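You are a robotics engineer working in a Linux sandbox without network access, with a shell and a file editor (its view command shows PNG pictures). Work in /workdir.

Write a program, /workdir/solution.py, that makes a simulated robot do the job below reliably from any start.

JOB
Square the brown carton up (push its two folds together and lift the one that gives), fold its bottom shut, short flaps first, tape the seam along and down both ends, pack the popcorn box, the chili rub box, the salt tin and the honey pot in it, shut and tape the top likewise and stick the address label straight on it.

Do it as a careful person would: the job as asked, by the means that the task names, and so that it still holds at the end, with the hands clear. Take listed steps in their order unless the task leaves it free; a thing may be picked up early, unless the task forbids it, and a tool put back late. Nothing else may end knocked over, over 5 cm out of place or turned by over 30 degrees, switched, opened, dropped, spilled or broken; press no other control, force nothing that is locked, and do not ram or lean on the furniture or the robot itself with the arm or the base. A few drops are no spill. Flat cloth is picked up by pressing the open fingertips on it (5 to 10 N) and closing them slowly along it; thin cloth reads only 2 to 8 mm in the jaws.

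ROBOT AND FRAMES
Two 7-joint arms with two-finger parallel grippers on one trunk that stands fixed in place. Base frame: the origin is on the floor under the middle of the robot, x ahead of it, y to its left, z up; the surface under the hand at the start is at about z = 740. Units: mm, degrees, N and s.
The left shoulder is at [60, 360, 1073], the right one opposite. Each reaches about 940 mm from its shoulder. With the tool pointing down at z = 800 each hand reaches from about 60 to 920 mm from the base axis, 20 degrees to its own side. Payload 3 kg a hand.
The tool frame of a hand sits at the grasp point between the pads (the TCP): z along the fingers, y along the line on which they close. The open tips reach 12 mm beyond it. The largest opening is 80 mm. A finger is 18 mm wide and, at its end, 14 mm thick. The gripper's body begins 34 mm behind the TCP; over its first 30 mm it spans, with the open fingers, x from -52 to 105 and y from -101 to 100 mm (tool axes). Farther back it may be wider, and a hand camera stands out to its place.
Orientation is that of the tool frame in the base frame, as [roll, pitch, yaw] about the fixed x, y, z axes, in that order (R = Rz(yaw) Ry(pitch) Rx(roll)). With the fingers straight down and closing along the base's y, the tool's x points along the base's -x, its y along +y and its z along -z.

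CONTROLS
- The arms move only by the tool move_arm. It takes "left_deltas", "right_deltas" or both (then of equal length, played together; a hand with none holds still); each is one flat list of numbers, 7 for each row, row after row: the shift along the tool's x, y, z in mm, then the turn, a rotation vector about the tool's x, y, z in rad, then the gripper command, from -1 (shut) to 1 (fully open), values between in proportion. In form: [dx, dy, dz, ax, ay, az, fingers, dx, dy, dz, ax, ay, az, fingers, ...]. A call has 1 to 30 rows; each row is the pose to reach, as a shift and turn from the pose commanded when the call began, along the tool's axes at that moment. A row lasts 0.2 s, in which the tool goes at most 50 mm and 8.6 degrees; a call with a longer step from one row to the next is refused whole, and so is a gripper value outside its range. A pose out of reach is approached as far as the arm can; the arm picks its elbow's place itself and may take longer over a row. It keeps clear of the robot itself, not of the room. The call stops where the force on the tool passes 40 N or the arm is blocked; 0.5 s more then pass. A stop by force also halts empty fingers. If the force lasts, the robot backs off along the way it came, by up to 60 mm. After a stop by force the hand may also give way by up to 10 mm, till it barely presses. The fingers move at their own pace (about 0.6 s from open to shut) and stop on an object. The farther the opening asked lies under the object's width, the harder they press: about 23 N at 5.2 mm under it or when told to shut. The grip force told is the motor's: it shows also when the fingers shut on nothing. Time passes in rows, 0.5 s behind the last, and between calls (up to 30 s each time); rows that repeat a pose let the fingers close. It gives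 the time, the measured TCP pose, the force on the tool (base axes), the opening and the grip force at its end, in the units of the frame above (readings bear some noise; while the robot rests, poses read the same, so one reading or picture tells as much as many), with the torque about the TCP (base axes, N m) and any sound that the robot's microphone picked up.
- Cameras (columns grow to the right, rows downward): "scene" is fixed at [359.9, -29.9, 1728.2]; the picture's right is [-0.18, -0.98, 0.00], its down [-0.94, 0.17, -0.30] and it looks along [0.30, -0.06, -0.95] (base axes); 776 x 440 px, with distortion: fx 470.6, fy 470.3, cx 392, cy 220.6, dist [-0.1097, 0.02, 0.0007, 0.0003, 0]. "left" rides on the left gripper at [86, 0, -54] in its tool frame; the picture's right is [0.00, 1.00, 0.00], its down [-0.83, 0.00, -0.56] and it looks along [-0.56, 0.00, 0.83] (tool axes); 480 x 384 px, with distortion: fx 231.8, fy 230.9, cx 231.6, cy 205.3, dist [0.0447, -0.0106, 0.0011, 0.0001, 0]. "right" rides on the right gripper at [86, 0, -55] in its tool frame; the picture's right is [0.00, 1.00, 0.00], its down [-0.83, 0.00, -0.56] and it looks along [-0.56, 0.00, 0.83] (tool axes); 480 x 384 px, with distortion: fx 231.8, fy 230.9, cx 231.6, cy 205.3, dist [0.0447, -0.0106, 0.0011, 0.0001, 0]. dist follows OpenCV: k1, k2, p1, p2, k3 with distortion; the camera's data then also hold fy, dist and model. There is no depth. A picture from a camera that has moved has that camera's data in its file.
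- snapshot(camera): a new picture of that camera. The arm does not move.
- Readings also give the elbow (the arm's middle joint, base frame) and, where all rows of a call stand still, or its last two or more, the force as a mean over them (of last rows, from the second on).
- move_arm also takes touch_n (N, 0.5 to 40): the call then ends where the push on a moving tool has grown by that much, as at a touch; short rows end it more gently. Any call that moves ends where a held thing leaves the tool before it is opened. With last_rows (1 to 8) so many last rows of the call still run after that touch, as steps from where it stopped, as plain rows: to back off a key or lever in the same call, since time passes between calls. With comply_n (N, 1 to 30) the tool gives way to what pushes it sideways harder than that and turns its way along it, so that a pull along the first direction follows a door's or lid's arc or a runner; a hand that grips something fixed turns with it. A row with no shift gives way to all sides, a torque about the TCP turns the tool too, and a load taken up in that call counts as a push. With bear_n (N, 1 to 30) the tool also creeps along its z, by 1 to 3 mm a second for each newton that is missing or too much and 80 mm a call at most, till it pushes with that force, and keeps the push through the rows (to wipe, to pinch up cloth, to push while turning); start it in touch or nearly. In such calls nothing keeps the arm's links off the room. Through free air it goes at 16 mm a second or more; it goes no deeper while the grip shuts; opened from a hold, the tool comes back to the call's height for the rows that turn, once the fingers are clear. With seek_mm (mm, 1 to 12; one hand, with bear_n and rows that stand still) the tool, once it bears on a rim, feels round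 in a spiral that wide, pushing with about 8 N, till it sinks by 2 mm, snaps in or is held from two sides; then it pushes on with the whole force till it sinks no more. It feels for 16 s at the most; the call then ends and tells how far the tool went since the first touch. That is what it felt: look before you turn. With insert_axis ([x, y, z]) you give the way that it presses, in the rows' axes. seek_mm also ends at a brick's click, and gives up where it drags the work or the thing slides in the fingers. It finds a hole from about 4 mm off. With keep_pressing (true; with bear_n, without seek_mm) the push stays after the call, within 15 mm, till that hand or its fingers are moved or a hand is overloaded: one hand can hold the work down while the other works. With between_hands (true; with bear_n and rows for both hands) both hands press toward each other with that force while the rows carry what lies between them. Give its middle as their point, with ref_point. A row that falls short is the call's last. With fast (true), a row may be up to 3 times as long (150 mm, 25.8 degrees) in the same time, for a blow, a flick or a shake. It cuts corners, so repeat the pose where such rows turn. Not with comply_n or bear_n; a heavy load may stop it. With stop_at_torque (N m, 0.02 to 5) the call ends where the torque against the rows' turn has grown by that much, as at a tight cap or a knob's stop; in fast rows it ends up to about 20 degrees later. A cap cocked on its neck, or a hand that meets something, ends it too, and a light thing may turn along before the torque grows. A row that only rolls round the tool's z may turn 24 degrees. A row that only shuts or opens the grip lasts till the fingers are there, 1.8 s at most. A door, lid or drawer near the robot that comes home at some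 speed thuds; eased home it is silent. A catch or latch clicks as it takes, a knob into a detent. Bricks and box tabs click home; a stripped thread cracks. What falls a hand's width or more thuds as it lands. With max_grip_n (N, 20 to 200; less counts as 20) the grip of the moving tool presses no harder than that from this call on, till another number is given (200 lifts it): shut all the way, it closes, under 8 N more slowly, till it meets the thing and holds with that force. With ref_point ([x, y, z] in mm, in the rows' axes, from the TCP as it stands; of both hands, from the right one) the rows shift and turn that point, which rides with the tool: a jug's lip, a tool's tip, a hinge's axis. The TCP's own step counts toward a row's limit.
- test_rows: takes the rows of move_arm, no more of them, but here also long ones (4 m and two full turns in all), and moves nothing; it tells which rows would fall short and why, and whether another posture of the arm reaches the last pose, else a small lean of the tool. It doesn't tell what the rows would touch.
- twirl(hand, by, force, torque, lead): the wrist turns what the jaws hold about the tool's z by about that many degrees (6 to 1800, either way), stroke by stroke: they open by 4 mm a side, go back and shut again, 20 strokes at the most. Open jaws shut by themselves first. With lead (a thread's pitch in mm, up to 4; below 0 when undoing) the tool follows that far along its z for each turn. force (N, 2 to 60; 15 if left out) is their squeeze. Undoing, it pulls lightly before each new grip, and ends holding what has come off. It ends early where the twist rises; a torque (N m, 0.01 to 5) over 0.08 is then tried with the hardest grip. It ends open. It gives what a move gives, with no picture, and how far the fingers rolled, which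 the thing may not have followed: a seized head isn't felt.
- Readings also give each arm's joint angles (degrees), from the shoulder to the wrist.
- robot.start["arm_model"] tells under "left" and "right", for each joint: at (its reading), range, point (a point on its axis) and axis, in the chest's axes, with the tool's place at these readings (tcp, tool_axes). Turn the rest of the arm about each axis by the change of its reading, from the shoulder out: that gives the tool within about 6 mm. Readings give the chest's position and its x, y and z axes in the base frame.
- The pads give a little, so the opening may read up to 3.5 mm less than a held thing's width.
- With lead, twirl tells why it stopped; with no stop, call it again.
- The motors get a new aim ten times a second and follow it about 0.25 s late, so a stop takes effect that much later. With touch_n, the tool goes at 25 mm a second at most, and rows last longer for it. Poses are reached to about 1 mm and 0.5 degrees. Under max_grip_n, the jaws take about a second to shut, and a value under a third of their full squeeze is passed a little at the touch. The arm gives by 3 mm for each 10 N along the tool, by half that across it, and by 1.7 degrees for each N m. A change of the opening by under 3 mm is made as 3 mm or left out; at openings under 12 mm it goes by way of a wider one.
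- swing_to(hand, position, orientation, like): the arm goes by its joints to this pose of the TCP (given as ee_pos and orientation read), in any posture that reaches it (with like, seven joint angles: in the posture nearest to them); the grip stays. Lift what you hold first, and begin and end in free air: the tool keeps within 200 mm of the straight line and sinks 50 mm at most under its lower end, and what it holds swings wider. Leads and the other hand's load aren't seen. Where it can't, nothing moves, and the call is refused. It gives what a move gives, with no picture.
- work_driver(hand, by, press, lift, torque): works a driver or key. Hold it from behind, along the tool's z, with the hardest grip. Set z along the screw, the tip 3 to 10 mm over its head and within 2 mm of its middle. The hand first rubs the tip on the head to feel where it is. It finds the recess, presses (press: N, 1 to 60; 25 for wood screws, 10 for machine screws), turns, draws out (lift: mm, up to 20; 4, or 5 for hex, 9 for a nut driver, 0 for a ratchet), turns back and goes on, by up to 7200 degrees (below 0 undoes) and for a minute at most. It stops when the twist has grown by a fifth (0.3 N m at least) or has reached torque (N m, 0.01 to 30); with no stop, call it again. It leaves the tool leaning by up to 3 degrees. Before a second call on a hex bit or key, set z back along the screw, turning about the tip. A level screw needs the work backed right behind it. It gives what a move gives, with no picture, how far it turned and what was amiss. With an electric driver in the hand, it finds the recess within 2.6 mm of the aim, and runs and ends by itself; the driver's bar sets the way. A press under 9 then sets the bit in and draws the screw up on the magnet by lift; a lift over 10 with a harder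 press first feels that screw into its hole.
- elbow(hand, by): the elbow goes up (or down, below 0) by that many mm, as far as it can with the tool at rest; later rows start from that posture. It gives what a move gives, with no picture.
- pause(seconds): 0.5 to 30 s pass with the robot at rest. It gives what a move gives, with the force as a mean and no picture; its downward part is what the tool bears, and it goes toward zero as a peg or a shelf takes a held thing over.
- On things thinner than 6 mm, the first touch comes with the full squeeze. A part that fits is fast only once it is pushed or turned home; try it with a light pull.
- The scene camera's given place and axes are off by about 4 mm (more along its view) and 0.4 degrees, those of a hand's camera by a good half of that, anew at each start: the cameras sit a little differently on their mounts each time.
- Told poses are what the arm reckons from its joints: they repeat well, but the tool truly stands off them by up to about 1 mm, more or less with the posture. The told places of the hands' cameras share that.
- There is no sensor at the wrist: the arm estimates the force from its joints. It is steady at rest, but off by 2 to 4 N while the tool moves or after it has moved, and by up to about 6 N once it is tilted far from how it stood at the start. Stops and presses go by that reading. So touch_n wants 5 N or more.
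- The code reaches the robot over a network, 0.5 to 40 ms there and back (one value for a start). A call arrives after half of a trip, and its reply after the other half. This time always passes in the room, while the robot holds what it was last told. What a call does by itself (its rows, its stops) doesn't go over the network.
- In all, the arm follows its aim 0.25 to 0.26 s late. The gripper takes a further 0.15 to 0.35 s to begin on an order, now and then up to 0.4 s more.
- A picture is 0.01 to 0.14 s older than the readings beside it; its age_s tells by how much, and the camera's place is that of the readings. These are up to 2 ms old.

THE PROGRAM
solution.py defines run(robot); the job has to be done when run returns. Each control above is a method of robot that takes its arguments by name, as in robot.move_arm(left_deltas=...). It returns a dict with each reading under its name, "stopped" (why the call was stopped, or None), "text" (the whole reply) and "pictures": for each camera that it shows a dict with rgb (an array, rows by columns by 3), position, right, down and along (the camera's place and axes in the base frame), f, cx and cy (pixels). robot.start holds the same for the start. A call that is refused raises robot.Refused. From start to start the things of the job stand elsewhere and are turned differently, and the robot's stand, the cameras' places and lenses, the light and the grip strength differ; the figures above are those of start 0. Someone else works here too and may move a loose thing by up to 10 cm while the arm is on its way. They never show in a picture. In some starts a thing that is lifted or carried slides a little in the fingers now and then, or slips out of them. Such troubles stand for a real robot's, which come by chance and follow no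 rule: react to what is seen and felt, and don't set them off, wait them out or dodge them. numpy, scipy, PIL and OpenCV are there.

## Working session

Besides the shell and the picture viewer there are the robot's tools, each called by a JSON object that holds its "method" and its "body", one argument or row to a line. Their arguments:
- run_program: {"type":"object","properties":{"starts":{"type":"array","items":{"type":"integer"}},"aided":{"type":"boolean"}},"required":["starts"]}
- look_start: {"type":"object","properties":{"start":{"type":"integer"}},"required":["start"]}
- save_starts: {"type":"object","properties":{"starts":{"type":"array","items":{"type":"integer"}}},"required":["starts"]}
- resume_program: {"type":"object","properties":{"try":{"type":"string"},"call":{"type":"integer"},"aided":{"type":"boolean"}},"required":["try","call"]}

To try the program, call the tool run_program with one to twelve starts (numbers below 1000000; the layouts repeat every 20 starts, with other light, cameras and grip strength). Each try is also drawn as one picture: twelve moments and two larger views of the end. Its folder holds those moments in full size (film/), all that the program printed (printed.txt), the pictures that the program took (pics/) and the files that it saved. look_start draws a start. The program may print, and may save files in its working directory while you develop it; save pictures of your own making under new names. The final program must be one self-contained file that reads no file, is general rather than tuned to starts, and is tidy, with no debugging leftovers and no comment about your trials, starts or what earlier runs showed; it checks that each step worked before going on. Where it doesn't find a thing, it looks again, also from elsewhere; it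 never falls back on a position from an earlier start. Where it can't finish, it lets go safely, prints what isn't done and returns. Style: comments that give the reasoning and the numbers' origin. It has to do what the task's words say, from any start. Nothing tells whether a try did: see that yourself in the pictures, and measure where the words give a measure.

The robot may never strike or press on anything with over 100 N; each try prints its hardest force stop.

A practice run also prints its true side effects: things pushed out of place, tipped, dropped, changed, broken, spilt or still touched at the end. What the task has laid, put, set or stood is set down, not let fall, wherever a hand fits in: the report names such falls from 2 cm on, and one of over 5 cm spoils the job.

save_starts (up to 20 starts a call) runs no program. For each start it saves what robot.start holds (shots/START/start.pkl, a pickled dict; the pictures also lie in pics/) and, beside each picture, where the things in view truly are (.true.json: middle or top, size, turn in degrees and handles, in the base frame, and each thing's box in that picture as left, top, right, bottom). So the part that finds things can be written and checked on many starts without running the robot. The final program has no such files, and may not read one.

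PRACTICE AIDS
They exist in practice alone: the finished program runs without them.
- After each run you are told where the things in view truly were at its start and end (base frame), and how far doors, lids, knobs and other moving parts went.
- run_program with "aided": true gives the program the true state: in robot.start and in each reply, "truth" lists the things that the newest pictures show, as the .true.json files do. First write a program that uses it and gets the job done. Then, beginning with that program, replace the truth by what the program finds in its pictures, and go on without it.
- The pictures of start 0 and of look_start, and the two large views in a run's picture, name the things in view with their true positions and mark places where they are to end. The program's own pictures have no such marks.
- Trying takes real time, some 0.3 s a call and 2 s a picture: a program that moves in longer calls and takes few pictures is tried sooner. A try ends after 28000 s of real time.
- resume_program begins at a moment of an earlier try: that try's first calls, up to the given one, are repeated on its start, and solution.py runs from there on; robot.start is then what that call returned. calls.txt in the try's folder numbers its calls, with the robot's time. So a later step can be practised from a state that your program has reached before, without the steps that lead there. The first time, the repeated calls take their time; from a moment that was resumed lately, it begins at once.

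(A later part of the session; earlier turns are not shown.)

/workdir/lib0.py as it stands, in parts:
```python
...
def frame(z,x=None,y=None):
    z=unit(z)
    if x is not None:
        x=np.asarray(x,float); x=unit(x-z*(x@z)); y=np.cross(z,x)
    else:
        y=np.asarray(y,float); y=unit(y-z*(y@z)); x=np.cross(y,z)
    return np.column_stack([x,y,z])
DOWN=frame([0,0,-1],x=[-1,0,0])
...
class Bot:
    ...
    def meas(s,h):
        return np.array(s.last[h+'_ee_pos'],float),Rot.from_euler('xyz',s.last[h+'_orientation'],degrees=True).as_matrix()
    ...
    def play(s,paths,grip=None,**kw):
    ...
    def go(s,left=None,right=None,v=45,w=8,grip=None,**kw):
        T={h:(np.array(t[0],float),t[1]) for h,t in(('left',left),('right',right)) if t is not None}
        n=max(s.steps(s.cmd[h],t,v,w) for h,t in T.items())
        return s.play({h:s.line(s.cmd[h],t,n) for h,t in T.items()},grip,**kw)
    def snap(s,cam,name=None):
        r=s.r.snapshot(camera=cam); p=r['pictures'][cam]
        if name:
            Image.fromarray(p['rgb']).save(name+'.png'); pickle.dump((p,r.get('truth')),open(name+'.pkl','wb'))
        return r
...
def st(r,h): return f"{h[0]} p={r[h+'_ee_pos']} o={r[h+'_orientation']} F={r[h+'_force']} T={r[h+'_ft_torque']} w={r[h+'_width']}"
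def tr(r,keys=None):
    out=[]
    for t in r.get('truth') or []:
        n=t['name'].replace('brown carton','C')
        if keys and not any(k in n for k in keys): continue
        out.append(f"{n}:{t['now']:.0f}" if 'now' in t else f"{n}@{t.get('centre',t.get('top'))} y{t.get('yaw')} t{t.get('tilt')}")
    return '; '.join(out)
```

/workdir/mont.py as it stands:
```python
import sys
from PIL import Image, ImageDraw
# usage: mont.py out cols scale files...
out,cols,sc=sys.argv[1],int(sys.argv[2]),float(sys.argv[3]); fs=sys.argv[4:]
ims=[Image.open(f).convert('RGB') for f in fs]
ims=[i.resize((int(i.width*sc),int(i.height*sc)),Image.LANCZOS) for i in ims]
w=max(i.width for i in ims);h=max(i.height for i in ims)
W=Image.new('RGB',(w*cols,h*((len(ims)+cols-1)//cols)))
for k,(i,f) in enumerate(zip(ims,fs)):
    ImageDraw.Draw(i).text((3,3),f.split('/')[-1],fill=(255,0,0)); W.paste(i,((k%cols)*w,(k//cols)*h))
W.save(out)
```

View /workdir/v/m2.png

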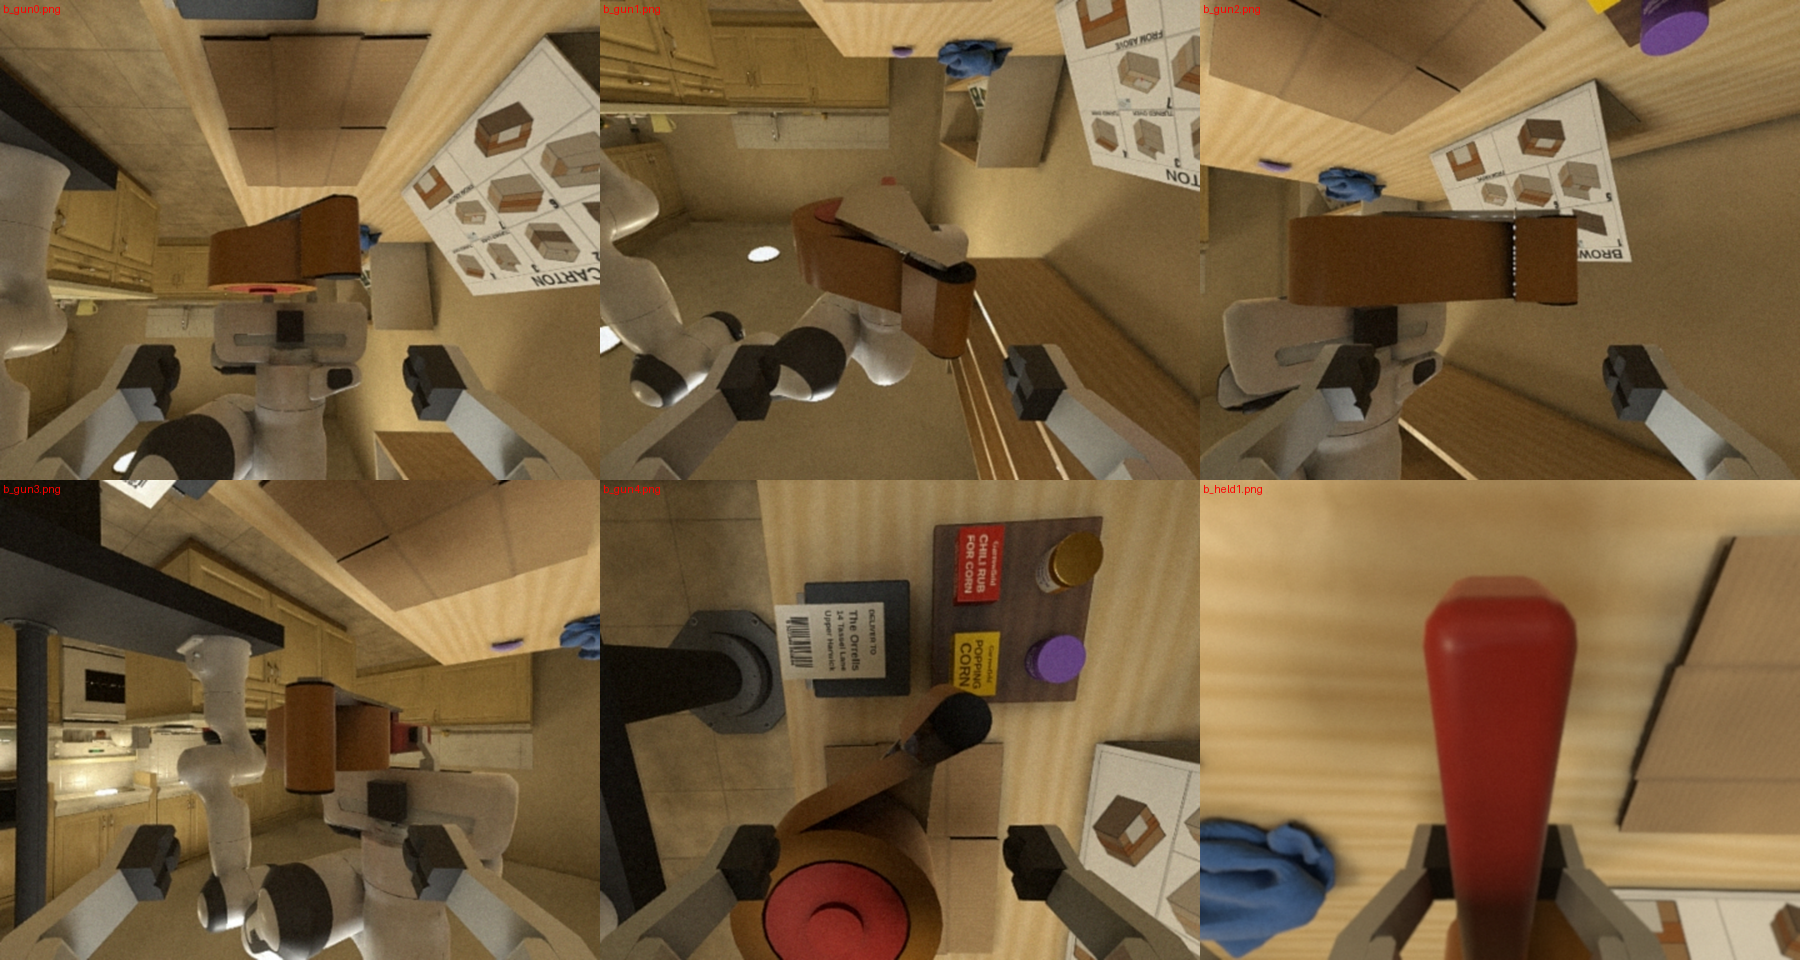

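```bash
cd /workdir; cat > vis0.py <<'E'
import numpy as np, cv2, pickle, json
from PIL import Image
def project(p,P):
    P=np.asarray(P,float); d=P-np.asarray(p['position']); z=d@np.asarray(p['along']); x=d@np.asarray(p['right'])/z; y=d@np.asarray(p['down'])/z
    k1,k2,p1,p2,k3=p['dist']; r=x*x+y*y; k=1+r*(k1+r*(k2+r*k3))
    u=x*k+2*p1*x*y+p2*(r+2*x*x); v=y*k+p1*(r+2*y*y)+2*p2*x*y
    out=np.stack([p['f']*u+p['cx'],p['fy']*v+p['cy']],-1); out[(z<=0)|(r>2.5)]=-1000
    return out
def ray(p,uv):
    K=np.array([[p['f'],0,p['cx']],[0,p['fy'],p['cy']],[0,0,1]])
    q=cv2.undistortPoints(np.asarray(uv,float).reshape(-1,1,2),K,np.asarray(p['dist'],float)).reshape(-1,2)
    return q[:,:1]*p['right']+q[:,1:]*p['down']+p['along']
def ortho(p,o,a,b,na,nb,s=1.0,grid=0):
    """image col along a, row along b, origin o at top-left, s mm per px"""
    i,j=np.meshgrid(np.arange(int(na/s)),np.arange(int(nb/s)))
    P=np.asarray(o,float)+i[...,None]*s*np.asarray(a,float)+j[...,None]*s*np.asarray(b,float)
    uv=project(p,P).astype(np.float32)
    im=cv2.remap(p['rgb'],uv[...,0],uv[...,1],cv2.INTER_CUBIC)
    if grid:
        for g in range(0,int(na),grid):
            for h in range(0,int(nb),grid):
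                cv2.circle(im,(int(g/s),int(h/s)),1,(0,255,255),-1)
    return im
def loadpic(png):
    p=json.load(open(png[:-4]+'.json')); p={k:(np.array(v) if isinstance(v,list) else v) for k,v in p.items()}; p['rgb']=np.array(Image.open(png).convert('RGB')); return p
E
python3 - <<'E'
import sys; sys.path.insert(0,'/workdir')
from vis0 import *
ims=[]
p,_=pickle.load(open('/workdir/runs/003_start14/a_gun1.pkl','rb'))
ims.append(ortho(p,[830,-480,793],[0,-1,0],[-1,0,0],160,340,0.4,10))
p,_=pickle.load(open('/workdir/runs/003_start14/a_gun0.pkl','rb'))
ims.append(ortho(p,[830,-480,785],[0,-1,0],[-1,0,0],160,340,0.4,10))
p,_=pickle.load(open('/workdir/runs/004_start14/b_gun4.pkl','rb'))
# gun frame: grasp point (585,-577,769)->(599.7,-199.9,999.8), rot 89.8
o=np.array([599.7,-199.9,999.8])+np.array([-(97),245,24])
im=ortho(p,o,[1,0,0],[0,-1,0],160,136,0.16,10)
ims.append(im)
Image.fromarray(np.hstack(ims)).save('/workdir/v/m1.png')
E
```

```text
(no output)
```

View /workdir/v/m1.png

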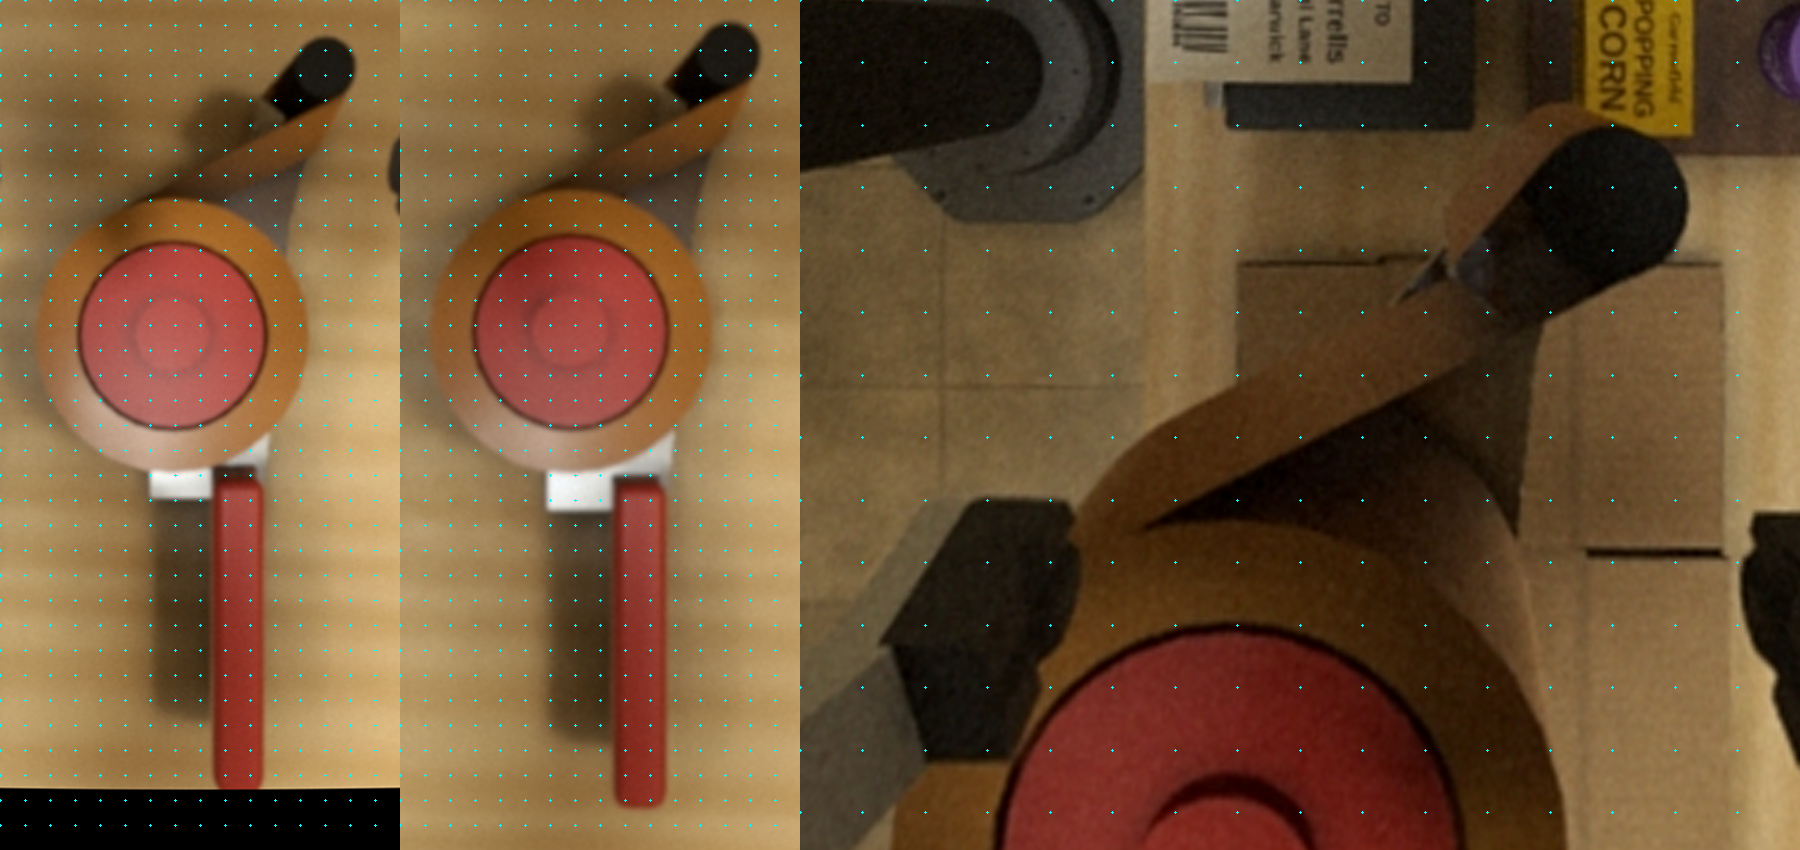

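```bash
cd /workdir; cat > solution.py <<'E'
import sys; sys.path.insert(0,'/workdir')
from lib0 import *
K=['left wall','right wall','C@']
def rep(b,tag,name=None):
    r=b.snap('scene',name); T={t['name']:t for t in r['truth']}
    c=T.get('brown carton',{})
    print(tag,'L',b.last['left_force'],'R',b.last['right_force'],c.get('centre'),c.get('yaw'),c.get('tilt'),tr(r,['wall']))
def run(robot):
    b=Bot(robot)
    Rg=DOWN
    b.go(left=([550,250,1100],DOWN),right=([610,-577,900],Rg))
    b.go(right=([610,-577,769],Rg),v=25)
    b.grip('right',-1,6)
    b.go(right=([610,-577,790],Rg),v=25)
    b.go(right=([590,-700,790],Rg),v=25)
    b.go(right=([590,-700,769],Rg),v=10)
    b.grip('right',1,5)
    b.go(right=([590,-700,900],Rg))
    b.go(right=([629,-300,850],Rg),grip={'right':-1})
    b.go(right=([629,-260,770],Rg))
    r=b.go(right=([629,-260,760],Rg),v=4,touch_n=6); print(st(r,'right'))
    r=b.play({'right':[b.cmd['right']]*3},bear_n=6); print(st(r,'right')); b.cmd['right']=(b.meas('right')[0]-[0,0,1.5],Rg)
    p=b.cmd['right'][0]
    r=b.go(right=(p+[0,-80,0],Rg),v=10); print(st(r,'right'))
    b.go(right=(p+[0,-80,100],Rg))
    rep(b,'dragged','c0')
    RL=frame([0,0,-1],x=[0,1,0])
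    b.go(left=([629,-130,850],RL),right=([629,-550,850],RL),grip={'left':1,'right':1})
    b.go(left=([629,-135,754.5],RL),right=([629,-550,754.5],RL),v=25)
    rep(b,'down','c1')
    b.go(left=([629,-146,754.5],RL),right=([629,-536,754.5],RL),v=5)
    rep(b,'at')
    for d in (4,8,12,16):
        b.go(right=([629,-536+d,754.5],RL),v=3)
        rep(b,f'd{d}',f'c_d{d}')
E
```

```text
(no output)
```

{"method": "run_program", "body": {
  "starts": [14],
  "aided": true
}}

```text
start 14: the program ran to its end; ended at 34 s after 28 calls; force stops 0; side effects: parcel back is still touched; parcel left is still touched; parcel left bottom is still touched; parcel back top is still touched; parcel right top is still touched; picture: runs/005_start14/film.png
truly, at the start (base frame, mm): brown carton middle [629.0, -185.0, 742.0], turned -90.0 degrees; popcorn box middle [700.0, 32.0, 771.0], turned -90.0 degrees; brown carton inside top [581.0, -185.0, 818.0], turned -90.0 degrees; chili rub box middle [700.0, 138.0, 768.0], turned -90.0 degrees; salt tin middle [796.0, 35.0, 772.0], turned -90.0 degrees; honey pot middle [796.0, 135.0, 775.0], turned -90.0 degrees; address label middle [537.0, 60.0, 815.0], turned -90.0 degrees; brown carton back wall middle [629.0, -335.0, 751.0], turned to 178.0 degrees (shut 90.0, open 0.0); brown carton back bottom flap middle [537.0, -335.0, 751.0], turned to 0.0 degrees (shut 90.0, open 0.0); brown carton back top flap middle [720.0, -335.0, 751.0], turned to 0.0 degrees (shut 90.0, open 0.0); brown carton front bottom flap middle [537.0, -185.0, 742.0], turned to 0.0 degrees (shut 90.0, open 0.0); label feeder middle [563.0, 60.0, 777.0], turned -90.0 degrees; brown carton left bottom flap middle [541.0, -150.0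, 748.0], turned to 0.0 degrees (shut 90.0, open 0.0); brown carton left wall middle [629.0, -150.0, 748.0], turned to 2.0 degrees (shut 90.0, open 0.0); brown carton front top flap middle [720.0, -185.0, 742.0], turned to 0.0 degrees (shut 90.0, open 0.0); red tape gun middle [659.0, -559.0, 769.0], turned 0.0 degrees
truly, at the end (base frame, mm): brown carton middle [640.0, -258.0, 742.0], turned -96.0 degrees; popcorn box middle [700.0, 32.0, 771.0], turned -90.0 degrees; brown carton inside top [593.0, -253.0, 818.0], turned -96.0 degrees; chili rub box middle [700.0, 138.0, 768.0], turned -90.0 degrees; salt tin middle [796.0, 35.0, 772.0], turned -90.0 degrees; honey pot middle [796.0, 135.0, 775.0], turned -90.0 degrees; address label middle [537.0, 60.0, 815.0], turned -90.0 degrees; brown carton left wall middle [643.0, -223.0, 748.0], turned to 2.0 degrees (shut 90.0, open 0.0); brown carton left bottom flap middle [556.0, -214.0, 748.0], turned to 0.2 degrees (shut 90.0, open 0.0); brown carton back wall middle [625.0, -407.0, 751.0], turned to 178.0 degrees (shut 90.0, open 0.0); brown carton left top flap middle [730.0, -231.0, 748.0], turned to 0.0 degrees (shut 90.0, open 0.0); brown carton front bottom flap middle [549.0, -249.0, 742.0], turned to 0.0 degrees (shut 90.0, open 0.0); brown carton back top flap middle [716.0, -416.0, 751.0], turned to 0.5 degrees (shut 90.0, open 0.0); red tape gun middle [639.0, -683.0, 769.0], turned 0.0 degrees; brown carton back bottom flap middle [534.0, -398.0, 751.0], turned to 0.0 degrees (shut 90.0, open 0.0); brown carton front top flap middle [730.0, -267.0, 742.0], turned to 0.1 degrees (shut 90.0, open 0.0)
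truly, parts that move: brown carton back wall turns from 90 (shut) to 0 (open) degrees: 178 at the start, 178 to 178 on the way, 178 at the end; brown carton back bottom flap turns from 90 (shut) to 0 (open) degrees: 0 at the start, 0 to 0 on the way, 0 at the end; brown carton back top flap turns from 90 (shut) to 0 (open) degrees: 0 at the start, 0 to 0.5 on the way, 0.5 at the end; brown carton front bottom flap turns from 90 (shut) to 0 (open) degrees: 0 at the start, 0 to 0 on the way, 0 at the end; brown carton left bottom flap turns from 90 (shut) to 0 (open) degrees: 0 at the start, 0 to 0.3 on the way, 0.2 at the end; brown carton left wall turns from 90 (shut) to 0 (open) degrees: 2 at the start, 2 to 2 on the way, 2 at the end; brown carton front top flap turns from 90 (shut) to 0 (open) degrees: 0 at the start, 0 to 0.1 on the way, 0.1 at the end; brown carton left top flap turns from 90 (shut) to 0 (open) degrees: 0 at the start, 0 to 0 on the way, 0 at the end
STOP stopped in row 3 (right hand): the force on the tool changed by as much as was asked; the commanded pose now lies on the row's line, as far along as the tool got
r p=[629.1, -259.8, 765.2] o=[-180.0, 0.1, 179.8] F=[-2.6, -1.2, 1.0] T=[0.07, -0.26, -0.13] w=0.0
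r p=[629.2, -259.7, 765.1] o=[-180.0, 0.2, 179.8] F=[-4.4, -1.6, 5.4] T=[0.06, -0.22, -0.12] w=0.0
r p=[629.1, -339.1, 765.1] o=[179.9, 0.2, 179.8] F=[-0.4, 2.4, 7.2] T=[-0.06, 0.03, -0.04] w=0.0
dragged L [0.2, -0.6, -0.3] R [-1.1, -0.8, 1.4] [638.0, -251.0, 742.0] -96.0 0 C back wall:178; C left wall:2
down L [-1.1, -1.5, 7.2] R [-1.5, -0.5, 1.4] [639.0, -252.0, 742.0] -96.0 0 C left wall:2; C back wall:178
at L [-0.8, 0.0, 6.9] R [-0.9, -1.6, 3.7] [639.0, -261.0, 742.0] -96.0 0 C left wall:2; C back wall:178
d4 L [-1.0, 0.3, 6.9] R [-2.5, -2.9, 2.1] [639.0, -261.0, 742.0] -96.0 0 C left wall:2; C back wall:178
d8 L [-2.0, 2.5, 7.9] R [0.2, -9.2, 1.7] [639.0, -261.0, 742.0] -96.0 0 C left wall:2; C back wall:178
d12 L [-3.2, 4.5, 8.2] R [0.9, -12.6, 1.2] [639.0, -260.0, 742.0] -96.0 0 C left wall:2; C back wall:178
d16 L [-5.2, 8.3, 10.4] R [0.3, -15.0, 1.7] [640.0, -258.0, 742.0] -96.0 0 C left wall:2; C back wall:178
```

```bash
cd /workdir; python3 mont.py v/m2.png 2 1 runs/005_start14/c0.png runs/005_start14/c_d16.png runs/005_start14/film/10* runs/005_start14/film/11*
```

```text
(no output)
```

View /workdir/runs/005_start14/film.png

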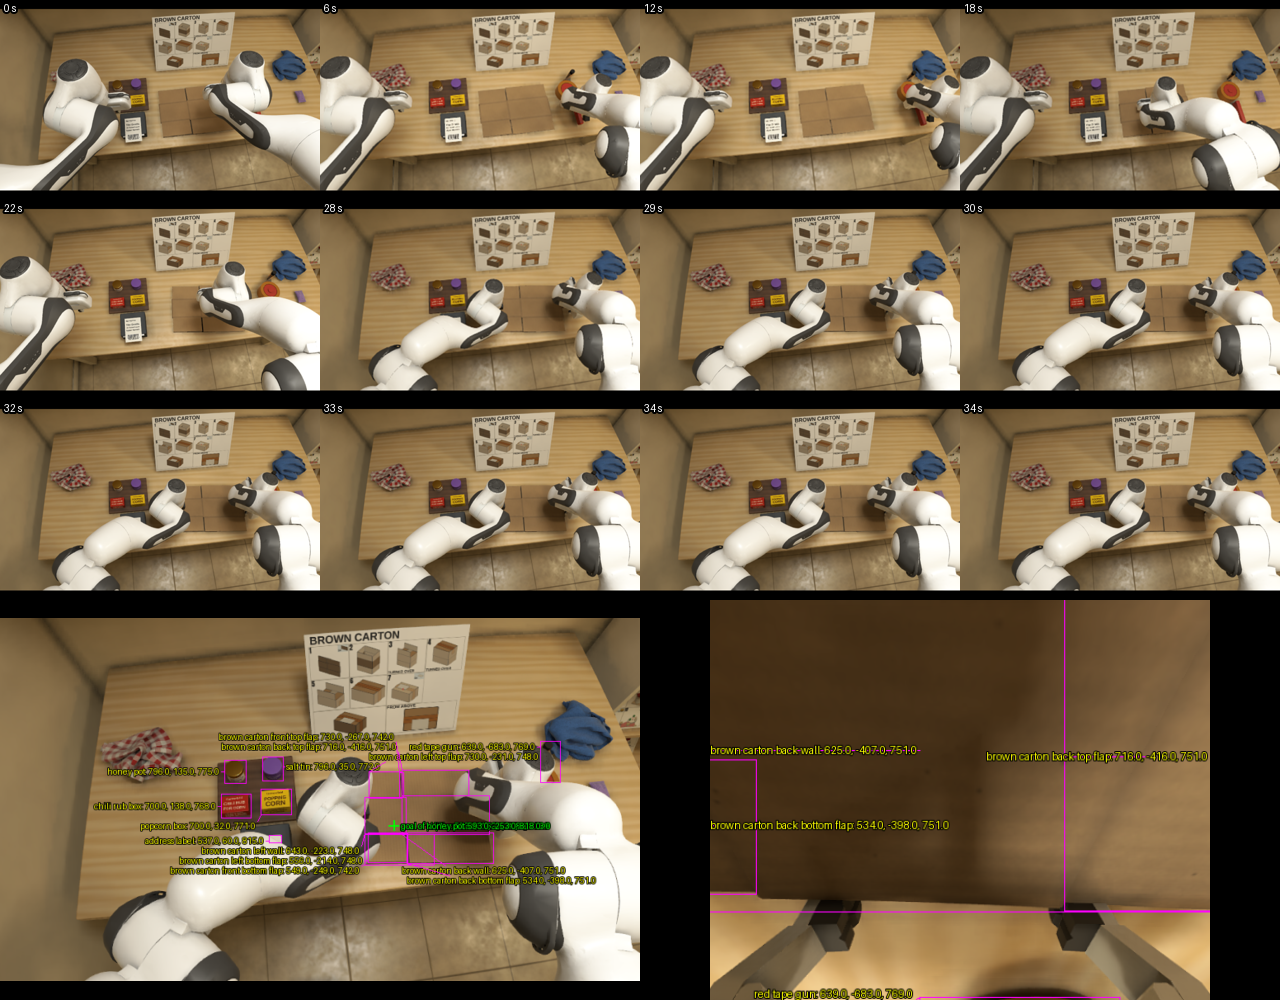

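```bash
cd /workdir; cat runs/005_start14/calls.txt | tr '\n' ';'; cat > solution.py <<'E'
import sys; sys.path.insert(0,'/workdir')
from lib0 import *
def rep(b,tag,name=None):
    r=b.snap('scene',name); T={t['name']:t for t in r['truth']}
    c=T.get('brown carton',{})
    print(tag,'L',b.last['left_force'],'R',b.last['right_force'],c.get('centre'),c.get('yaw'),c.get('tilt'),tr(r,['wall']))
def run(robot):
    b=Bot(robot)
    c=np.array([638,-251,740.]); u=np.array([np.cos(np.radians(-96)),np.sin(np.radians(-96)),0]); z=np.array([0,0,1.])
    RL=frame([0,0,-1],x=-u)
    P=lambda a,h: c+u*a+z*h
    b.go(left=(P(-135,100),RL),right=(P(285,100),RL),grip={'left':0.25,'right':0.25})
    b.go(left=(P(-135,14),RL),right=(P(285,14),RL),v=25)
    b.go(left=(P(-119,14),RL),right=(P(272,14),RL),v=5); print(b.last['left_force'],b.last['right_force'])
    r=b.go(right=(P(255,14),RL),v=2,touch_n=10)
    a0=(b.meas('right')[0]-c)@u; print(a0)
    rep(b,'at')
    arc=lambda t:(P(a0-2-150*(1-np.cos(np.radians(t))),14+150*np.sin(np.radians(t))-5),RL)
    t0=2
    for t in (8,15,25,40):
        b.play({'right':[arc(x) for x in np.linspace(t0,t,6)[1:]]}); t0=t
        rep(b,f't{t}',f'c_t{t}')
E
```

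```text
1 1.9 s move_arm;2 3.6 s move_arm;3 6.0 s move_arm;4 6.9 s move_arm;5 8.4 s move_arm;6 9.6 s move_arm;7 11.9 s move_arm;8 13.0 s move_arm;9 15.4 s move_arm;10 16.3 s move_arm;11 17.5 s move_arm;12 18.7 s move_arm;13 20.8 s move_arm;14 21.9 s move_arm;15 22.0 s snapshot;16 25.9 s move_arm;17 28.0 s move_arm;18 28.0 s snapshot;19 29.3 s move_arm;20 29.4 s snapshot;21 30.3 s move_arm;22 30.4 s snapshot;23 31.5 s move_arm;24 31.5 s snapshot;25 32.6 s move_arm;26 32.7 s snapshot;27 33.8 s move_arm;28 33.9 s snapshot;
```

{"method": "resume_program", "body": {
  "try": "005_start14",
  "call": 15,
  "aided": true
}}

```text
start 14: the program ran to its end; ended at 37 s after 13 calls; force stops 0; side effects: parcel right is still touched; parcel left is still touched; picture: runs/006_start14/film.png
truly, at the start (base frame, mm): brown carton middle [629.0, -185.0, 742.0], turned -90.0 degrees; popcorn box middle [700.0, 32.0, 771.0], turned -90.0 degrees; brown carton inside top [581.0, -185.0, 818.0], turned -90.0 degrees; chili rub box middle [700.0, 138.0, 768.0], turned -90.0 degrees; salt tin middle [796.0, 35.0, 772.0], turned -90.0 degrees; honey pot middle [796.0, 135.0, 775.0], turned -90.0 degrees; address label middle [537.0, 60.0, 815.0], turned -90.0 degrees; brown carton back wall middle [629.0, -335.0, 751.0], turned to 178.0 degrees (shut 90.0, open 0.0); brown carton back bottom flap middle [537.0, -335.0, 751.0], turned to 0.0 degrees (shut 90.0, open 0.0); brown carton back top flap middle [720.0, -335.0, 751.0], turned to 0.0 degrees (shut 90.0, open 0.0); brown carton front bottom flap middle [537.0, -185.0, 742.0], turned to 0.0 degrees (shut 90.0, open 0.0); label feeder middle [563.0, 60.0, 777.0], turned -90.0 degrees; brown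 carton left bottom flap middle [541.0, -150.0, 748.0], turned to 0.0 degrees (shut 90.0, open 0.0); brown carton left wall middle [629.0, -150.0, 748.0], turned to 2.0 degrees (shut 90.0, open 0.0); brown carton front top flap middle [720.0, -185.0, 742.0], turned to 0.0 degrees (shut 90.0, open 0.0); red tape gun middle [659.0, -559.0, 769.0], turned 0.0 degrees
truly, at the end (base frame, mm): brown carton middle [643.0, -234.0, 769.0], turned -96.0 degrees; popcorn box middle [700.0, 32.0, 771.0], turned -90.0 degrees; brown carton inside top [598.0, -210.0, 844.0], turned -96.0 degrees; chili rub box middle [700.0, 138.0, 768.0], turned -90.0 degrees; salt tin middle [796.0, 35.0, 772.0], turned -90.0 degrees; honey pot middle [796.0, 135.0, 775.0], turned -90.0 degrees; address label middle [537.0, 60.0, 815.0], turned -90.0 degrees; brown carton left wall middle [647.0, -199.0, 767.0], turned to 2.0 degrees (shut 90.0, open 0.0); brown carton left top flap middle [734.0, -208.0, 767.0], turned to 0.0 degrees (shut 90.0, open 0.0); brown carton left bottom flap middle [560.0, -189.0, 767.0], turned to 0.0 degrees (shut 90.0, open 0.0); brown carton back wall middle [627.0, -376.0, 816.0], turned to 178.0 degrees (shut 90.0, open 0.0); brown carton front top flap middle [734.0, -244.0, 769.0], turned to 0.1 degrees (shut 90.0, open 0.0); brown carton front bottom flap middle [552.0, -224.0, 769.0], turned to 0.0 degrees (shut 90.0, open 0.0); brown carton back bottom flap middle [536.0, -366.0, 816.0], turned to 0.0 degrees (shut 90.0, open 0.0); brown carton back top flap middle [718.0, -386.0, 816.0], turned to 0.0 degrees (shut 90.0, open 0.0); label feeder middle [563.0, 60.0, 777.0], turned -90.0 degrees
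truly, parts that move: brown carton back wall turns from 90 (shut) to 0 (open) degrees: 178 at the start, 178 to 178 on the way, 178 at the end; brown carton back bottom flap turns from 90 (shut) to 0 (open) degrees: 0 at the start, 0 to 0 on the way, 0 at the end; brown carton back top flap turns from 90 (shut) to 0 (open) degrees: 0 at the start, 0 to 0 on the way, 0 at the end; brown carton front bottom flap turns from 90 (shut) to 0 (open) degrees: 0 at the start, 0 to 0 on the way, 0 at the end; brown carton left bottom flap turns from 90 (shut) to 0 (open) degrees: 0 at the start, 0 to 0 on the way, 0 at the end; brown carton left wall turns from 90 (shut) to 0 (open) degrees: 2 at the start, 2 to 2 on the way, 2 at the end; brown carton front top flap turns from 90 (shut) to 0 (open) degrees: 0 at the start, 0 to 0.1 on the way, 0.1 at the end; brown carton left top flap turns from 90 (shut) to 0 (open) degrees: 0 at the start, 0 to 0 on the way, 0 at the end
[-0.4, -0.6, -0.4] [-0.8, -0.2, 0.9]
STOP stopped in row 7 (right hand): the force on the tool changed by as much as was asked; the commanded pose now lies on the row's line, as far along as the tool got
265.1771445063771
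at L [-0.9, -0.2, -0.9] R [-2.8, -1.7, 2.5] [639.0, -247.0, 742.0] -96.0 0 C left wall:2; C back wall:178
t8 L [-0.2, 3.1, 0.2] R [-1.5, -5.1, 1.5] [640.0, -246.0, 746.0] -96.0 2 C left wall:2; C back wall:178
t15 L [0.2, 4.4, 0.1] R [-2.6, -8.0, -1.8] [640.0, -245.0, 751.0] -96.0 5 C left wall:2; C back wall:178
t25 L [-0.8, 10.1, 2.6] R [-2.5, -14.9, 1.8] [641.0, -242.0, 759.0] -96.0 9 C left wall:2; C back wall:178
t40 L [-0.6, 22.9, 5.3] R [-5.2, -28.9, 6.5] [643.0, -234.0, 769.0] -96.0 15 C left wall:2; C back wall:178
```

```bash
cd /workdir; sed -i "s/{t\['now'\]:.0f}/{t['now']:.1f}/" lib0.py; cat runs/006_start14/calls.txt | tr '\n' ';'; cat > solution.py <<'E'
import sys; sys.path.insert(0,'/workdir')
from lib0 import *
def rep(b,tag,name=None):
    r=b.snap('scene',name); T={t['name']:t for t in r['truth']}
    c=T.get('brown carton',{})
    print(tag,'L',b.last['left_force'],'R',b.last['right_force'],c.get('centre'),c.get('yaw'),c.get('tilt'),tr(r,['wall']))
def run(robot):
    b=Bot(robot)
    c=np.array([638,-251,740.]); u=np.array([np.cos(np.radians(-96)),np.sin(np.radians(-96)),0]); z=np.array([0,0,1.])
    RL=frame([0,0,-1],x=-u)
    P=lambda a,h: c+u*a+z*h
    b.go(left=(P(-135,100),RL),right=(P(285,100),RL),grip={'left':0.25,'right':0.25})
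    b.go(left=(P(-135,14),RL),right=(P(285,14),RL),v=25)
    b.go(left=(P(-119,14),RL),right=(P(272,14),RL),v=5); print(b.last['left_force'],b.last['right_force'])
    b.snap('right','r0'); b.snap('left','l0')
    for a in range(264,240,-3):
        r=b.go(right=(P(a,14),RL),v=2)
        rep(b,f'a{a} {(b.meas("right")[0]-c)@u:.1f} {(b.meas("left")[0]-c)@u:.1f}')
        if r['stopped']: break
    b.snap('right','r1'); b.snap('left','l1')
E
```

```text
1 1.9 s move_arm;2 3.6 s move_arm;3 6.0 s move_arm;4 6.9 s move_arm;5 8.4 s move_arm;6 9.6 s move_arm;7 11.9 s move_arm;8 13.0 s move_arm;9 15.4 s move_arm;10 16.3 s move_arm;11 17.5 s move_arm;12 18.7 s move_arm;13 20.8 s move_arm;14 21.9 s move_arm;15 22.0 s snapshot;16 25.1 s move_arm;17 26.5 s move_arm;18 27.8 s move_arm;19 29.8 s move_arm;20 29.8 s snapshot;21 31.3 s move_arm;22 31.4 s snapshot;23 33.1 s move_arm;24 33.1 s snapshot;25 34.8 s move_arm;26 34.8 s snapshot;27 36.6 s move_arm;28 36.6 s snapshot;
```

{"method": "resume_program", "body": {
  "try": "005_start14",
  "call": 15,
  "aided": true
}}

```text
start 14: the program ran to its end; ended at 37 s after 23 calls; force stops 0; side effects: parcel is still touched; parcel right is still touched; parcel back is still touched; parcel left is still touched; picture: runs/007_start14/film.png
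truly, at the start (base frame, mm): brown carton middle [629.0, -185.0, 742.0], turned -90.0 degrees; popcorn box middle [700.0, 32.0, 771.0], turned -90.0 degrees; brown carton inside top [581.0, -185.0, 818.0], turned -90.0 degrees; chili rub box middle [700.0, 138.0, 768.0], turned -90.0 degrees; salt tin middle [796.0, 35.0, 772.0], turned -90.0 degrees; honey pot middle [796.0, 135.0, 775.0], turned -90.0 degrees; address label middle [537.0, 60.0, 815.0], turned -90.0 degrees; brown carton back wall middle [629.0, -335.0, 751.0], turned to 178.0 degrees (shut 90.0, open 0.0); brown carton back bottom flap middle [537.0, -335.0, 751.0], turned to 0.0 degrees (shut 90.0, open 0.0); brown carton back top flap middle [720.0, -335.0, 751.0], turned to 0.0 degrees (shut 90.0, open 0.0); brown carton front bottom flap middle [537.0, -185.0, 742.0], turned to 0.0 degrees (shut 90.0, open 0.0); label feeder middle [563.0, 60.0, 777.0], turned -90.0 degrees; brown carton left bottom flap middle [541.0, -150.0, 748.0], turned to 0.0 degrees (shut 90.0, open 0.0); brown carton left wall middle [629.0, -150.0, 748.0], turned to 2.0 degrees (shut 90.0, open 0.0); brown carton front top flap middle [720.0, -185.0, 742.0], turned to 0.0 degrees (shut 90.0, open 0.0); red tape gun middle [659.0, -559.0, 769.0], turned 0.0 degrees
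truly, at the end (base frame, mm): brown carton middle [642.0, -239.0, 742.0], turned -96.0 degrees; popcorn box middle [700.0, 32.0, 771.0], turned -90.0 degrees; brown carton inside top [595.0, -233.0, 818.0], turned -96.0 degrees; chili rub box middle [700.0, 138.0, 768.0], turned -90.0 degrees; salt tin middle [796.0, 35.0, 772.0], turned -90.0 degrees; honey pot middle [796.0, 135.0, 775.0], turned -90.0 degrees; address label middle [537.0, 60.0, 815.0], turned -90.0 degrees; brown carton left wall middle [646.0, -204.0, 749.0], turned to 2.5 degrees (shut 90.0, open 0.0); brown carton back wall middle [626.0, -388.0, 752.0], turned to 177.5 degrees (shut 90.0, open 0.0); brown carton left top flap middle [733.0, -213.0, 749.0], turned to 0.0 degrees (shut 90.0, open 0.0); brown carton left bottom flap middle [559.0, -194.0, 749.0], turned to 0.0 degrees (shut 90.0, open 0.0); brown carton back bottom flap middle [535.0, -378.0, 752.0], turned to 0.0 degrees (shut 90.0, open 0.0); brown carton front top flap middle [733.0, -249.0, 742.0], turned to 0.1 degrees (shut 90.0, open 0.0); brown carton back top flap middle [716.0, -398.0, 752.0], turned to 0.0 degrees (shut 90.0, open 0.0); brown carton front bottom flap middle [551.0, -229.0, 742.0], turned to 0.0 degrees (shut 90.0, open 0.0); red tape gun middle [639.0, -683.0, 769.0], turned 0.0 degrees
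truly, parts that move: brown carton back wall turns from 90 (shut) to 0 (open) degrees: 178 at the start, 177.5 to 178 on the way, 177.5 at the end; brown carton back bottom flap turns from 90 (shut) to 0 (open) degrees: 0 at the start, 0 to 0 on the way, 0 at the end; brown carton back top flap turns from 90 (shut) to 0 (open) degrees: 0 at the start, 0 to 0 on the way, 0 at the end; brown carton front bottom flap turns from 90 (shut) to 0 (open) degrees: 0 at the start, 0 to 0 on the way, 0 at the end; brown carton left bottom flap turns from 90 (shut) to 0 (open) degrees: 0 at the start, 0 to 0 on the way, 0 at the end; brown carton left wall turns from 90 (shut) to 0 (open) degrees: 2 at the start, 2 to 2.5 on the way, 2.5 at the end; brown carton front top flap turns from 90 (shut) to 0 (open) degrees: 0 at the start, 0 to 0.1 on the way, 0.1 at the end; brown carton left top flap turns from 90 (shut) to 0 (open) degrees: 0 at the start, 0 to 0 on the way, 0 at the end
[0.1, -0.5, -0.5] [-1.7, -1.2, 1.3]
a264 265.7 -121.8 L [0.2, 3.4, 0.3] R [-0.9, -6.9, 3.1] [639.0, -248.0, 742.0] -96.0 0 C left wall:2.0; C back wall:178.0
a261 264.2 -123.1 L [0.7, 6.2, 1.0] R [-3.0, -9.0, 1.7] [640.0, -247.0, 742.0] -96.0 0 C left wall:2.0; C back wall:178.0
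a258 262.8 -124.6 L [0.5, 9.2, 1.6] R [-3.4, -13.7, 1.4] [640.0, -245.0, 742.0] -96.0 0 C left wall:2.0; C back wall:178.0
a255 261.5 -125.9 L [0.6, 12.0, 2.1] R [-4.0, -15.7, 2.5] [640.0, -244.0, 742.0] -96.0 0 C left wall:2.0; C back wall:178.0
a252 259.8 -127.3 L [0.8, 15.2, 3.0] R [-5.1, -18.5, 0.5] [641.0, -242.0, 742.0] -96.0 0 C left wall:2.0; C back wall:178.0
a249 258.6 -128.4 L [0.4, 17.7, 3.6] R [-4.5, -21.9, 2.4] [641.0, -241.0, 742.0] -96.0 0 C left wall:2.4; C back wall:177.6
a246 257.1 -129.7 L [0.7, 20.9, 4.3] R [-3.7, -24.7, 1.2] [641.0, -240.0, 742.0] -96.0 0 C left wall:2.3; C back wall:177.7
a243 255.9 -131.0 L [1.1, 23.1, 5.3] R [-4.5, -28.5, 1.0] [642.0, -239.0, 742.0] -96.0 0 C left wall:2.5; C back wall:177.5
```

```bash
cd /workdir; tail -4 runs/007_start14/calls.txt; cat > solution.py <<'E'
import sys; sys.path.insert(0,'/workdir')
from lib0 import *
def rep(b,tag,name=None):
    r=b.snap('scene',name); T={t['name']:t for t in r['truth']}
    c=T.get('brown carton',{})
    print(tag,'L',b.last['left_force'],'R',b.last['right_force'],c.get('centre'),c.get('yaw'),c.get('tilt'),tr(r,['left wall']))
def run(robot):
    b=Bot(robot)
    print(st(b.last,'left'),st(b.last,'right'))
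    c=np.array([638,-251,740.]); u=np.array([np.cos(np.radians(-96)),np.sin(np.radians(-96)),0]); z=np.array([0,0,1.])
    RL=frame([0,0,-1],x=-u)
    P=lambda a,h: c+u*a+z*h
    b.cmd['left']=(P(-119,14),RL); b.cmd['right']=(P(243,14),RL)
    for a,h in [(240,16),(238,19),(237,23),(236,28),(234,35),(232,45),(228,60),(222,75)]:
        r=b.go(right=(P(a,h),RL),v=2)
        rep(b,f'a{a} {(b.meas("right")[0]-c)@u:.1f} {b.meas("right")[0][2]} {(b.meas("left")[0]-c)@u:.1f}')
        if r['stopped']: break
E
python3 mont.py v/m2.png 2 1.3 runs/007_start14/[rl]1.png
```

```text
35 36.5 s move_arm
36 36.5 s snapshot
37 36.5 s snapshot
38 36.7 s snapshot
```

{"method": "resume_program", "body": {
  "try": "007_start14",
  "call": 38,
  "aided": true
}}

```text
start 14: the program ran to its end; ended at 49 s after 16 calls; force stops 0; side effects: parcel right is still touched; parcel left is still touched; picture: runs/008_start14/film.png
truly, at the start (base frame, mm): brown carton middle [629.0, -185.0, 742.0], turned -90.0 degrees; popcorn box middle [700.0, 32.0, 771.0], turned -90.0 degrees; brown carton inside top [581.0, -185.0, 818.0], turned -90.0 degrees; chili rub box middle [700.0, 138.0, 768.0], turned -90.0 degrees; salt tin middle [796.0, 35.0, 772.0], turned -90.0 degrees; honey pot middle [796.0, 135.0, 775.0], turned -90.0 degrees; address label middle [537.0, 60.0, 815.0], turned -90.0 degrees; brown carton back wall middle [629.0, -335.0, 751.0], turned to 178.0 degrees (shut 90.0, open 0.0); brown carton back bottom flap middle [537.0, -335.0, 751.0], turned to 0.0 degrees (shut 90.0, open 0.0); brown carton back top flap middle [720.0, -335.0, 751.0], turned to 0.0 degrees (shut 90.0, open 0.0); brown carton front bottom flap middle [537.0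, -185.0, 742.0], turned to 0.0 degrees (shut 90.0, open 0.0); label feeder middle [563.0, 60.0, 777.0], turned -90.0 degrees; brown carton left bottom flap middle [541.0, -150.0, 748.0], turned to 0.0 degrees (shut 90.0, open 0.0); brown carton left wall middle [629.0, -150.0, 748.0], turned to 2.0 degrees (shut 90.0, open 0.0); brown carton front top flap middle [720.0, -185.0, 742.0], turned to 0.0 degrees (shut 90.0, open 0.0); red tape gun middle [659.0, -559.0, 769.0], turned 0.0 degrees
truly, at the end (base frame, mm): brown carton middle [643.0, -236.0, 742.0], turned -96.0 degrees; popcorn box middle [700.0, 32.0, 771.0], turned -90.0 degrees; brown carton inside top [596.0, -231.0, 818.0], turned -96.0 degrees; chili rub box middle [700.0, 138.0, 768.0], turned -90.0 degrees; salt tin middle [796.0, 35.0, 772.0], turned -90.0 degrees; honey pot middle [796.0, 135.0, 775.0], turned -90.0 degrees; address label middle [537.0, 60.0, 815.0], turned -90.0 degrees; brown carton left wall middle [648.0, -191.0, 782.0], turned to 29.0 degrees (shut 90.0, open 0.0); brown carton left top flap middle [735.0, -200.0, 782.0], turned to 0.0 degrees (shut 90.0, open 0.0); brown carton left bottom flap middle [561.0, -181.0, 782.0], turned to 0.0 degrees (shut 90.0, open 0.0); brown carton back wall middle [629.0, -366.0, 818.0], turned to 151.0 degrees (shut 90.0, open 0.0); brown carton right bottom flap middle [537.0, -402.0, 778.0], turned to -0.0 degrees (shut 90.0, open 0.0); brown carton front top flap middle [734.0, -246.0, 742.0], turned to 0.1 degrees (shut 90.0, open 0.0); brown carton back bottom flap middle [538.0, -356.0, 818.0], turned to 0.0 degrees (shut 90.0, open 0.0); brown carton front bottom flap middle [552.0, -226.0, 742.0], turned to 0.0 degrees (shut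 90.0, open 0.0); brown carton back top flap middle [720.0, -376.0, 818.0], turned to 0.0 degrees (shut 90.0, open 0.0)
truly, parts that move: brown carton back wall turns from 90 (shut) to 0 (open) degrees: 178 at the start, 151 to 178 on the way, 151 at the end; brown carton back bottom flap turns from 90 (shut) to 0 (open) degrees: 0 at the start, 0 to 0 on the way, 0 at the end; brown carton back top flap turns from 90 (shut) to 0 (open) degrees: 0 at the start, 0 to 0 on the way, 0 at the end; brown carton front bottom flap turns from 90 (shut) to 0 (open) degrees: 0 at the start, 0 to 0 on the way, 0 at the end; brown carton left bottom flap turns from 90 (shut) to 0 (open) degrees: 0 at the start, 0 to 0 on the way, 0 at the end; brown carton left wall turns from 90 (shut) to 0 (open) degrees: 2 at the start, 2 to 29 on the way, 29 at the end; brown carton front top flap turns from 90 (shut) to 0 (open) degrees: 0 at the start, 0 to 0.1 on the way, 0.1 at the end; brown carton left top flap turns from 90 (shut) to 0 (open) degrees: 0 at the start, 0 to 0 on the way, 0 at the end
l p=[655.6, -121.0, 753.5] o=[-180.0, -1.1, 83.9] F=[0.9, 23.3, 5.2] T=[0.31, -0.08, -0.26] w=50.0 r p=[611.9, -505.5, 756.3] o=[179.8, 0.7, 83.7] F=[-4.6, -28.7, 1.1] T=[-0.02, -0.17, -0.04] w=50.5
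a240 254.5 758.5 -132.3 L [1.5, 25.6, 5.7] R [-4.7, -30.7, 2.0] [642.0, -237.0, 742.0] -96.0 0 C left wall:3.3
a238 253.0 761.8 -133.2 L [1.1, 27.5, 6.2] R [-3.9, -31.3, 2.3] [643.0, -236.0, 742.0] -96.0 0 C left wall:4.5
a237 252.5 765.2 -133.7 L [1.3, 28.2, 6.1] R [-6.0, -34.2, 2.9] [643.0, -236.0, 742.0] -96.0 0 C left wall:5.9
a236 251.5 771.0 -133.7 L [1.1, 29.0, 6.9] R [-5.4, -35.9, 3.3] [643.0, -236.0, 742.0] -96.0 0 C left wall:8.2
a234 250.3 778.6 -134.1 L [1.1, 29.6, 6.6] R [-5.5, -35.3, 2.7] [643.0, -236.0, 742.0] -96.0 0 C left wall:11.1
a232 248.0 789.3 -134.8 L [1.5, 29.8, 6.1] R [-4.5, -33.8, 6.5] [643.0, -236.0, 742.0] -96.0 0 C left wall:15.2
a228 242.6 805.6 -134.9 L [1.8, 29.5, 5.7] R [-7.0, -31.5, 7.2] [643.0, -236.0, 742.0] -96.0 0 C left wall:21.9
a222 235.3 822.5 -135.1 L [2.2, 29.7, 5.6] R [-7.0, -30.2, 11.7] [643.0, -236.0, 742.0] -96.0 0 C left wall:29.0
```

View /workdir/v/m2.png

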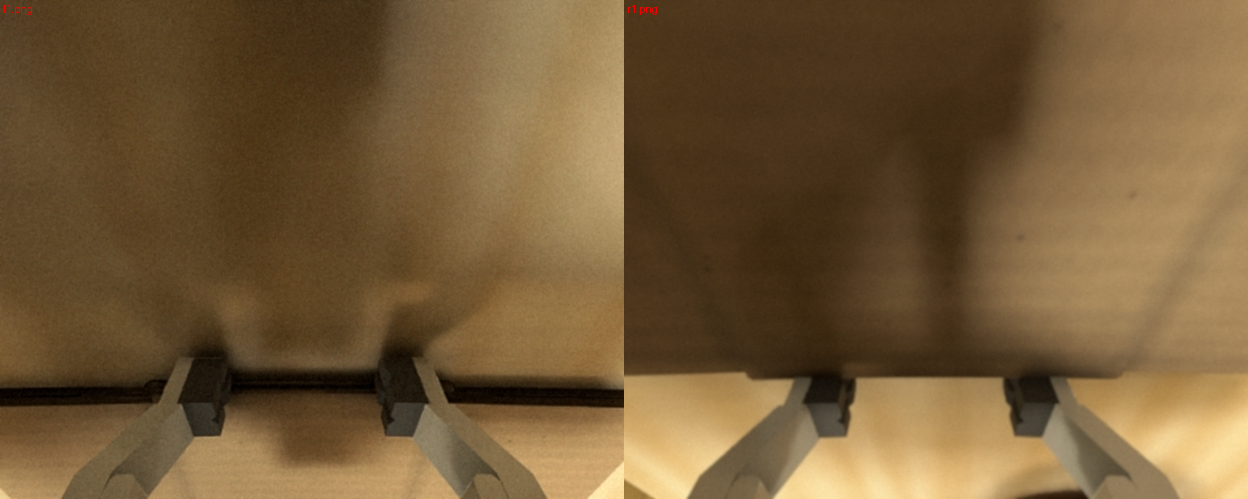

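```bash
cd /workdir; tail -1 runs/008_start14/calls.txt; cat > solution.py <<'E'
import sys; sys.path.insert(0,'/workdir')
from lib0 import *
def rep(b,tag,name=None):
    r=b.snap('scene',name); T={t['name']:t for t in r['truth']}
    c=T.get('brown carton',{})
    print(tag,'L',b.last['left_force'],'R',b.last['right_force'],c.get('centre'),c.get('yaw'),c.get('tilt'),tr(r,['left wall','back wall']))
def run(robot):
    b=Bot(robot)
    c=np.array([638,-251,740.]); u=np.array([np.cos(np.radians(-96)),np.sin(np.radians(-96)),0]); z=np.array([0,0,1.])
    RL=frame([0,0,-1],x=-u)
    P=lambda a,h: c+u*a+z*h
    b.cmd['left']=(P(-119,14),RL); b.cmd['right']=(P(222,75),RL)
    for a,h in [(226,90),(228,100),(220,110),(212,120),(205,128),(215,128),(225,120),(235,110),(250,100),(290,100)]:
        r=b.go(right=(P(a,h),RL),v=4)
        rep(b,f'a{a} {(b.meas("right")[0]-c)@u:.1f} {b.meas("right")[0][2]} {(b.meas("left")[0]-c)@u:.1f}')
        if r['stopped']: break
    robot.pause(seconds=10); rep(b,'wait')
E
```

```text
54 48.8 s snapshot
```

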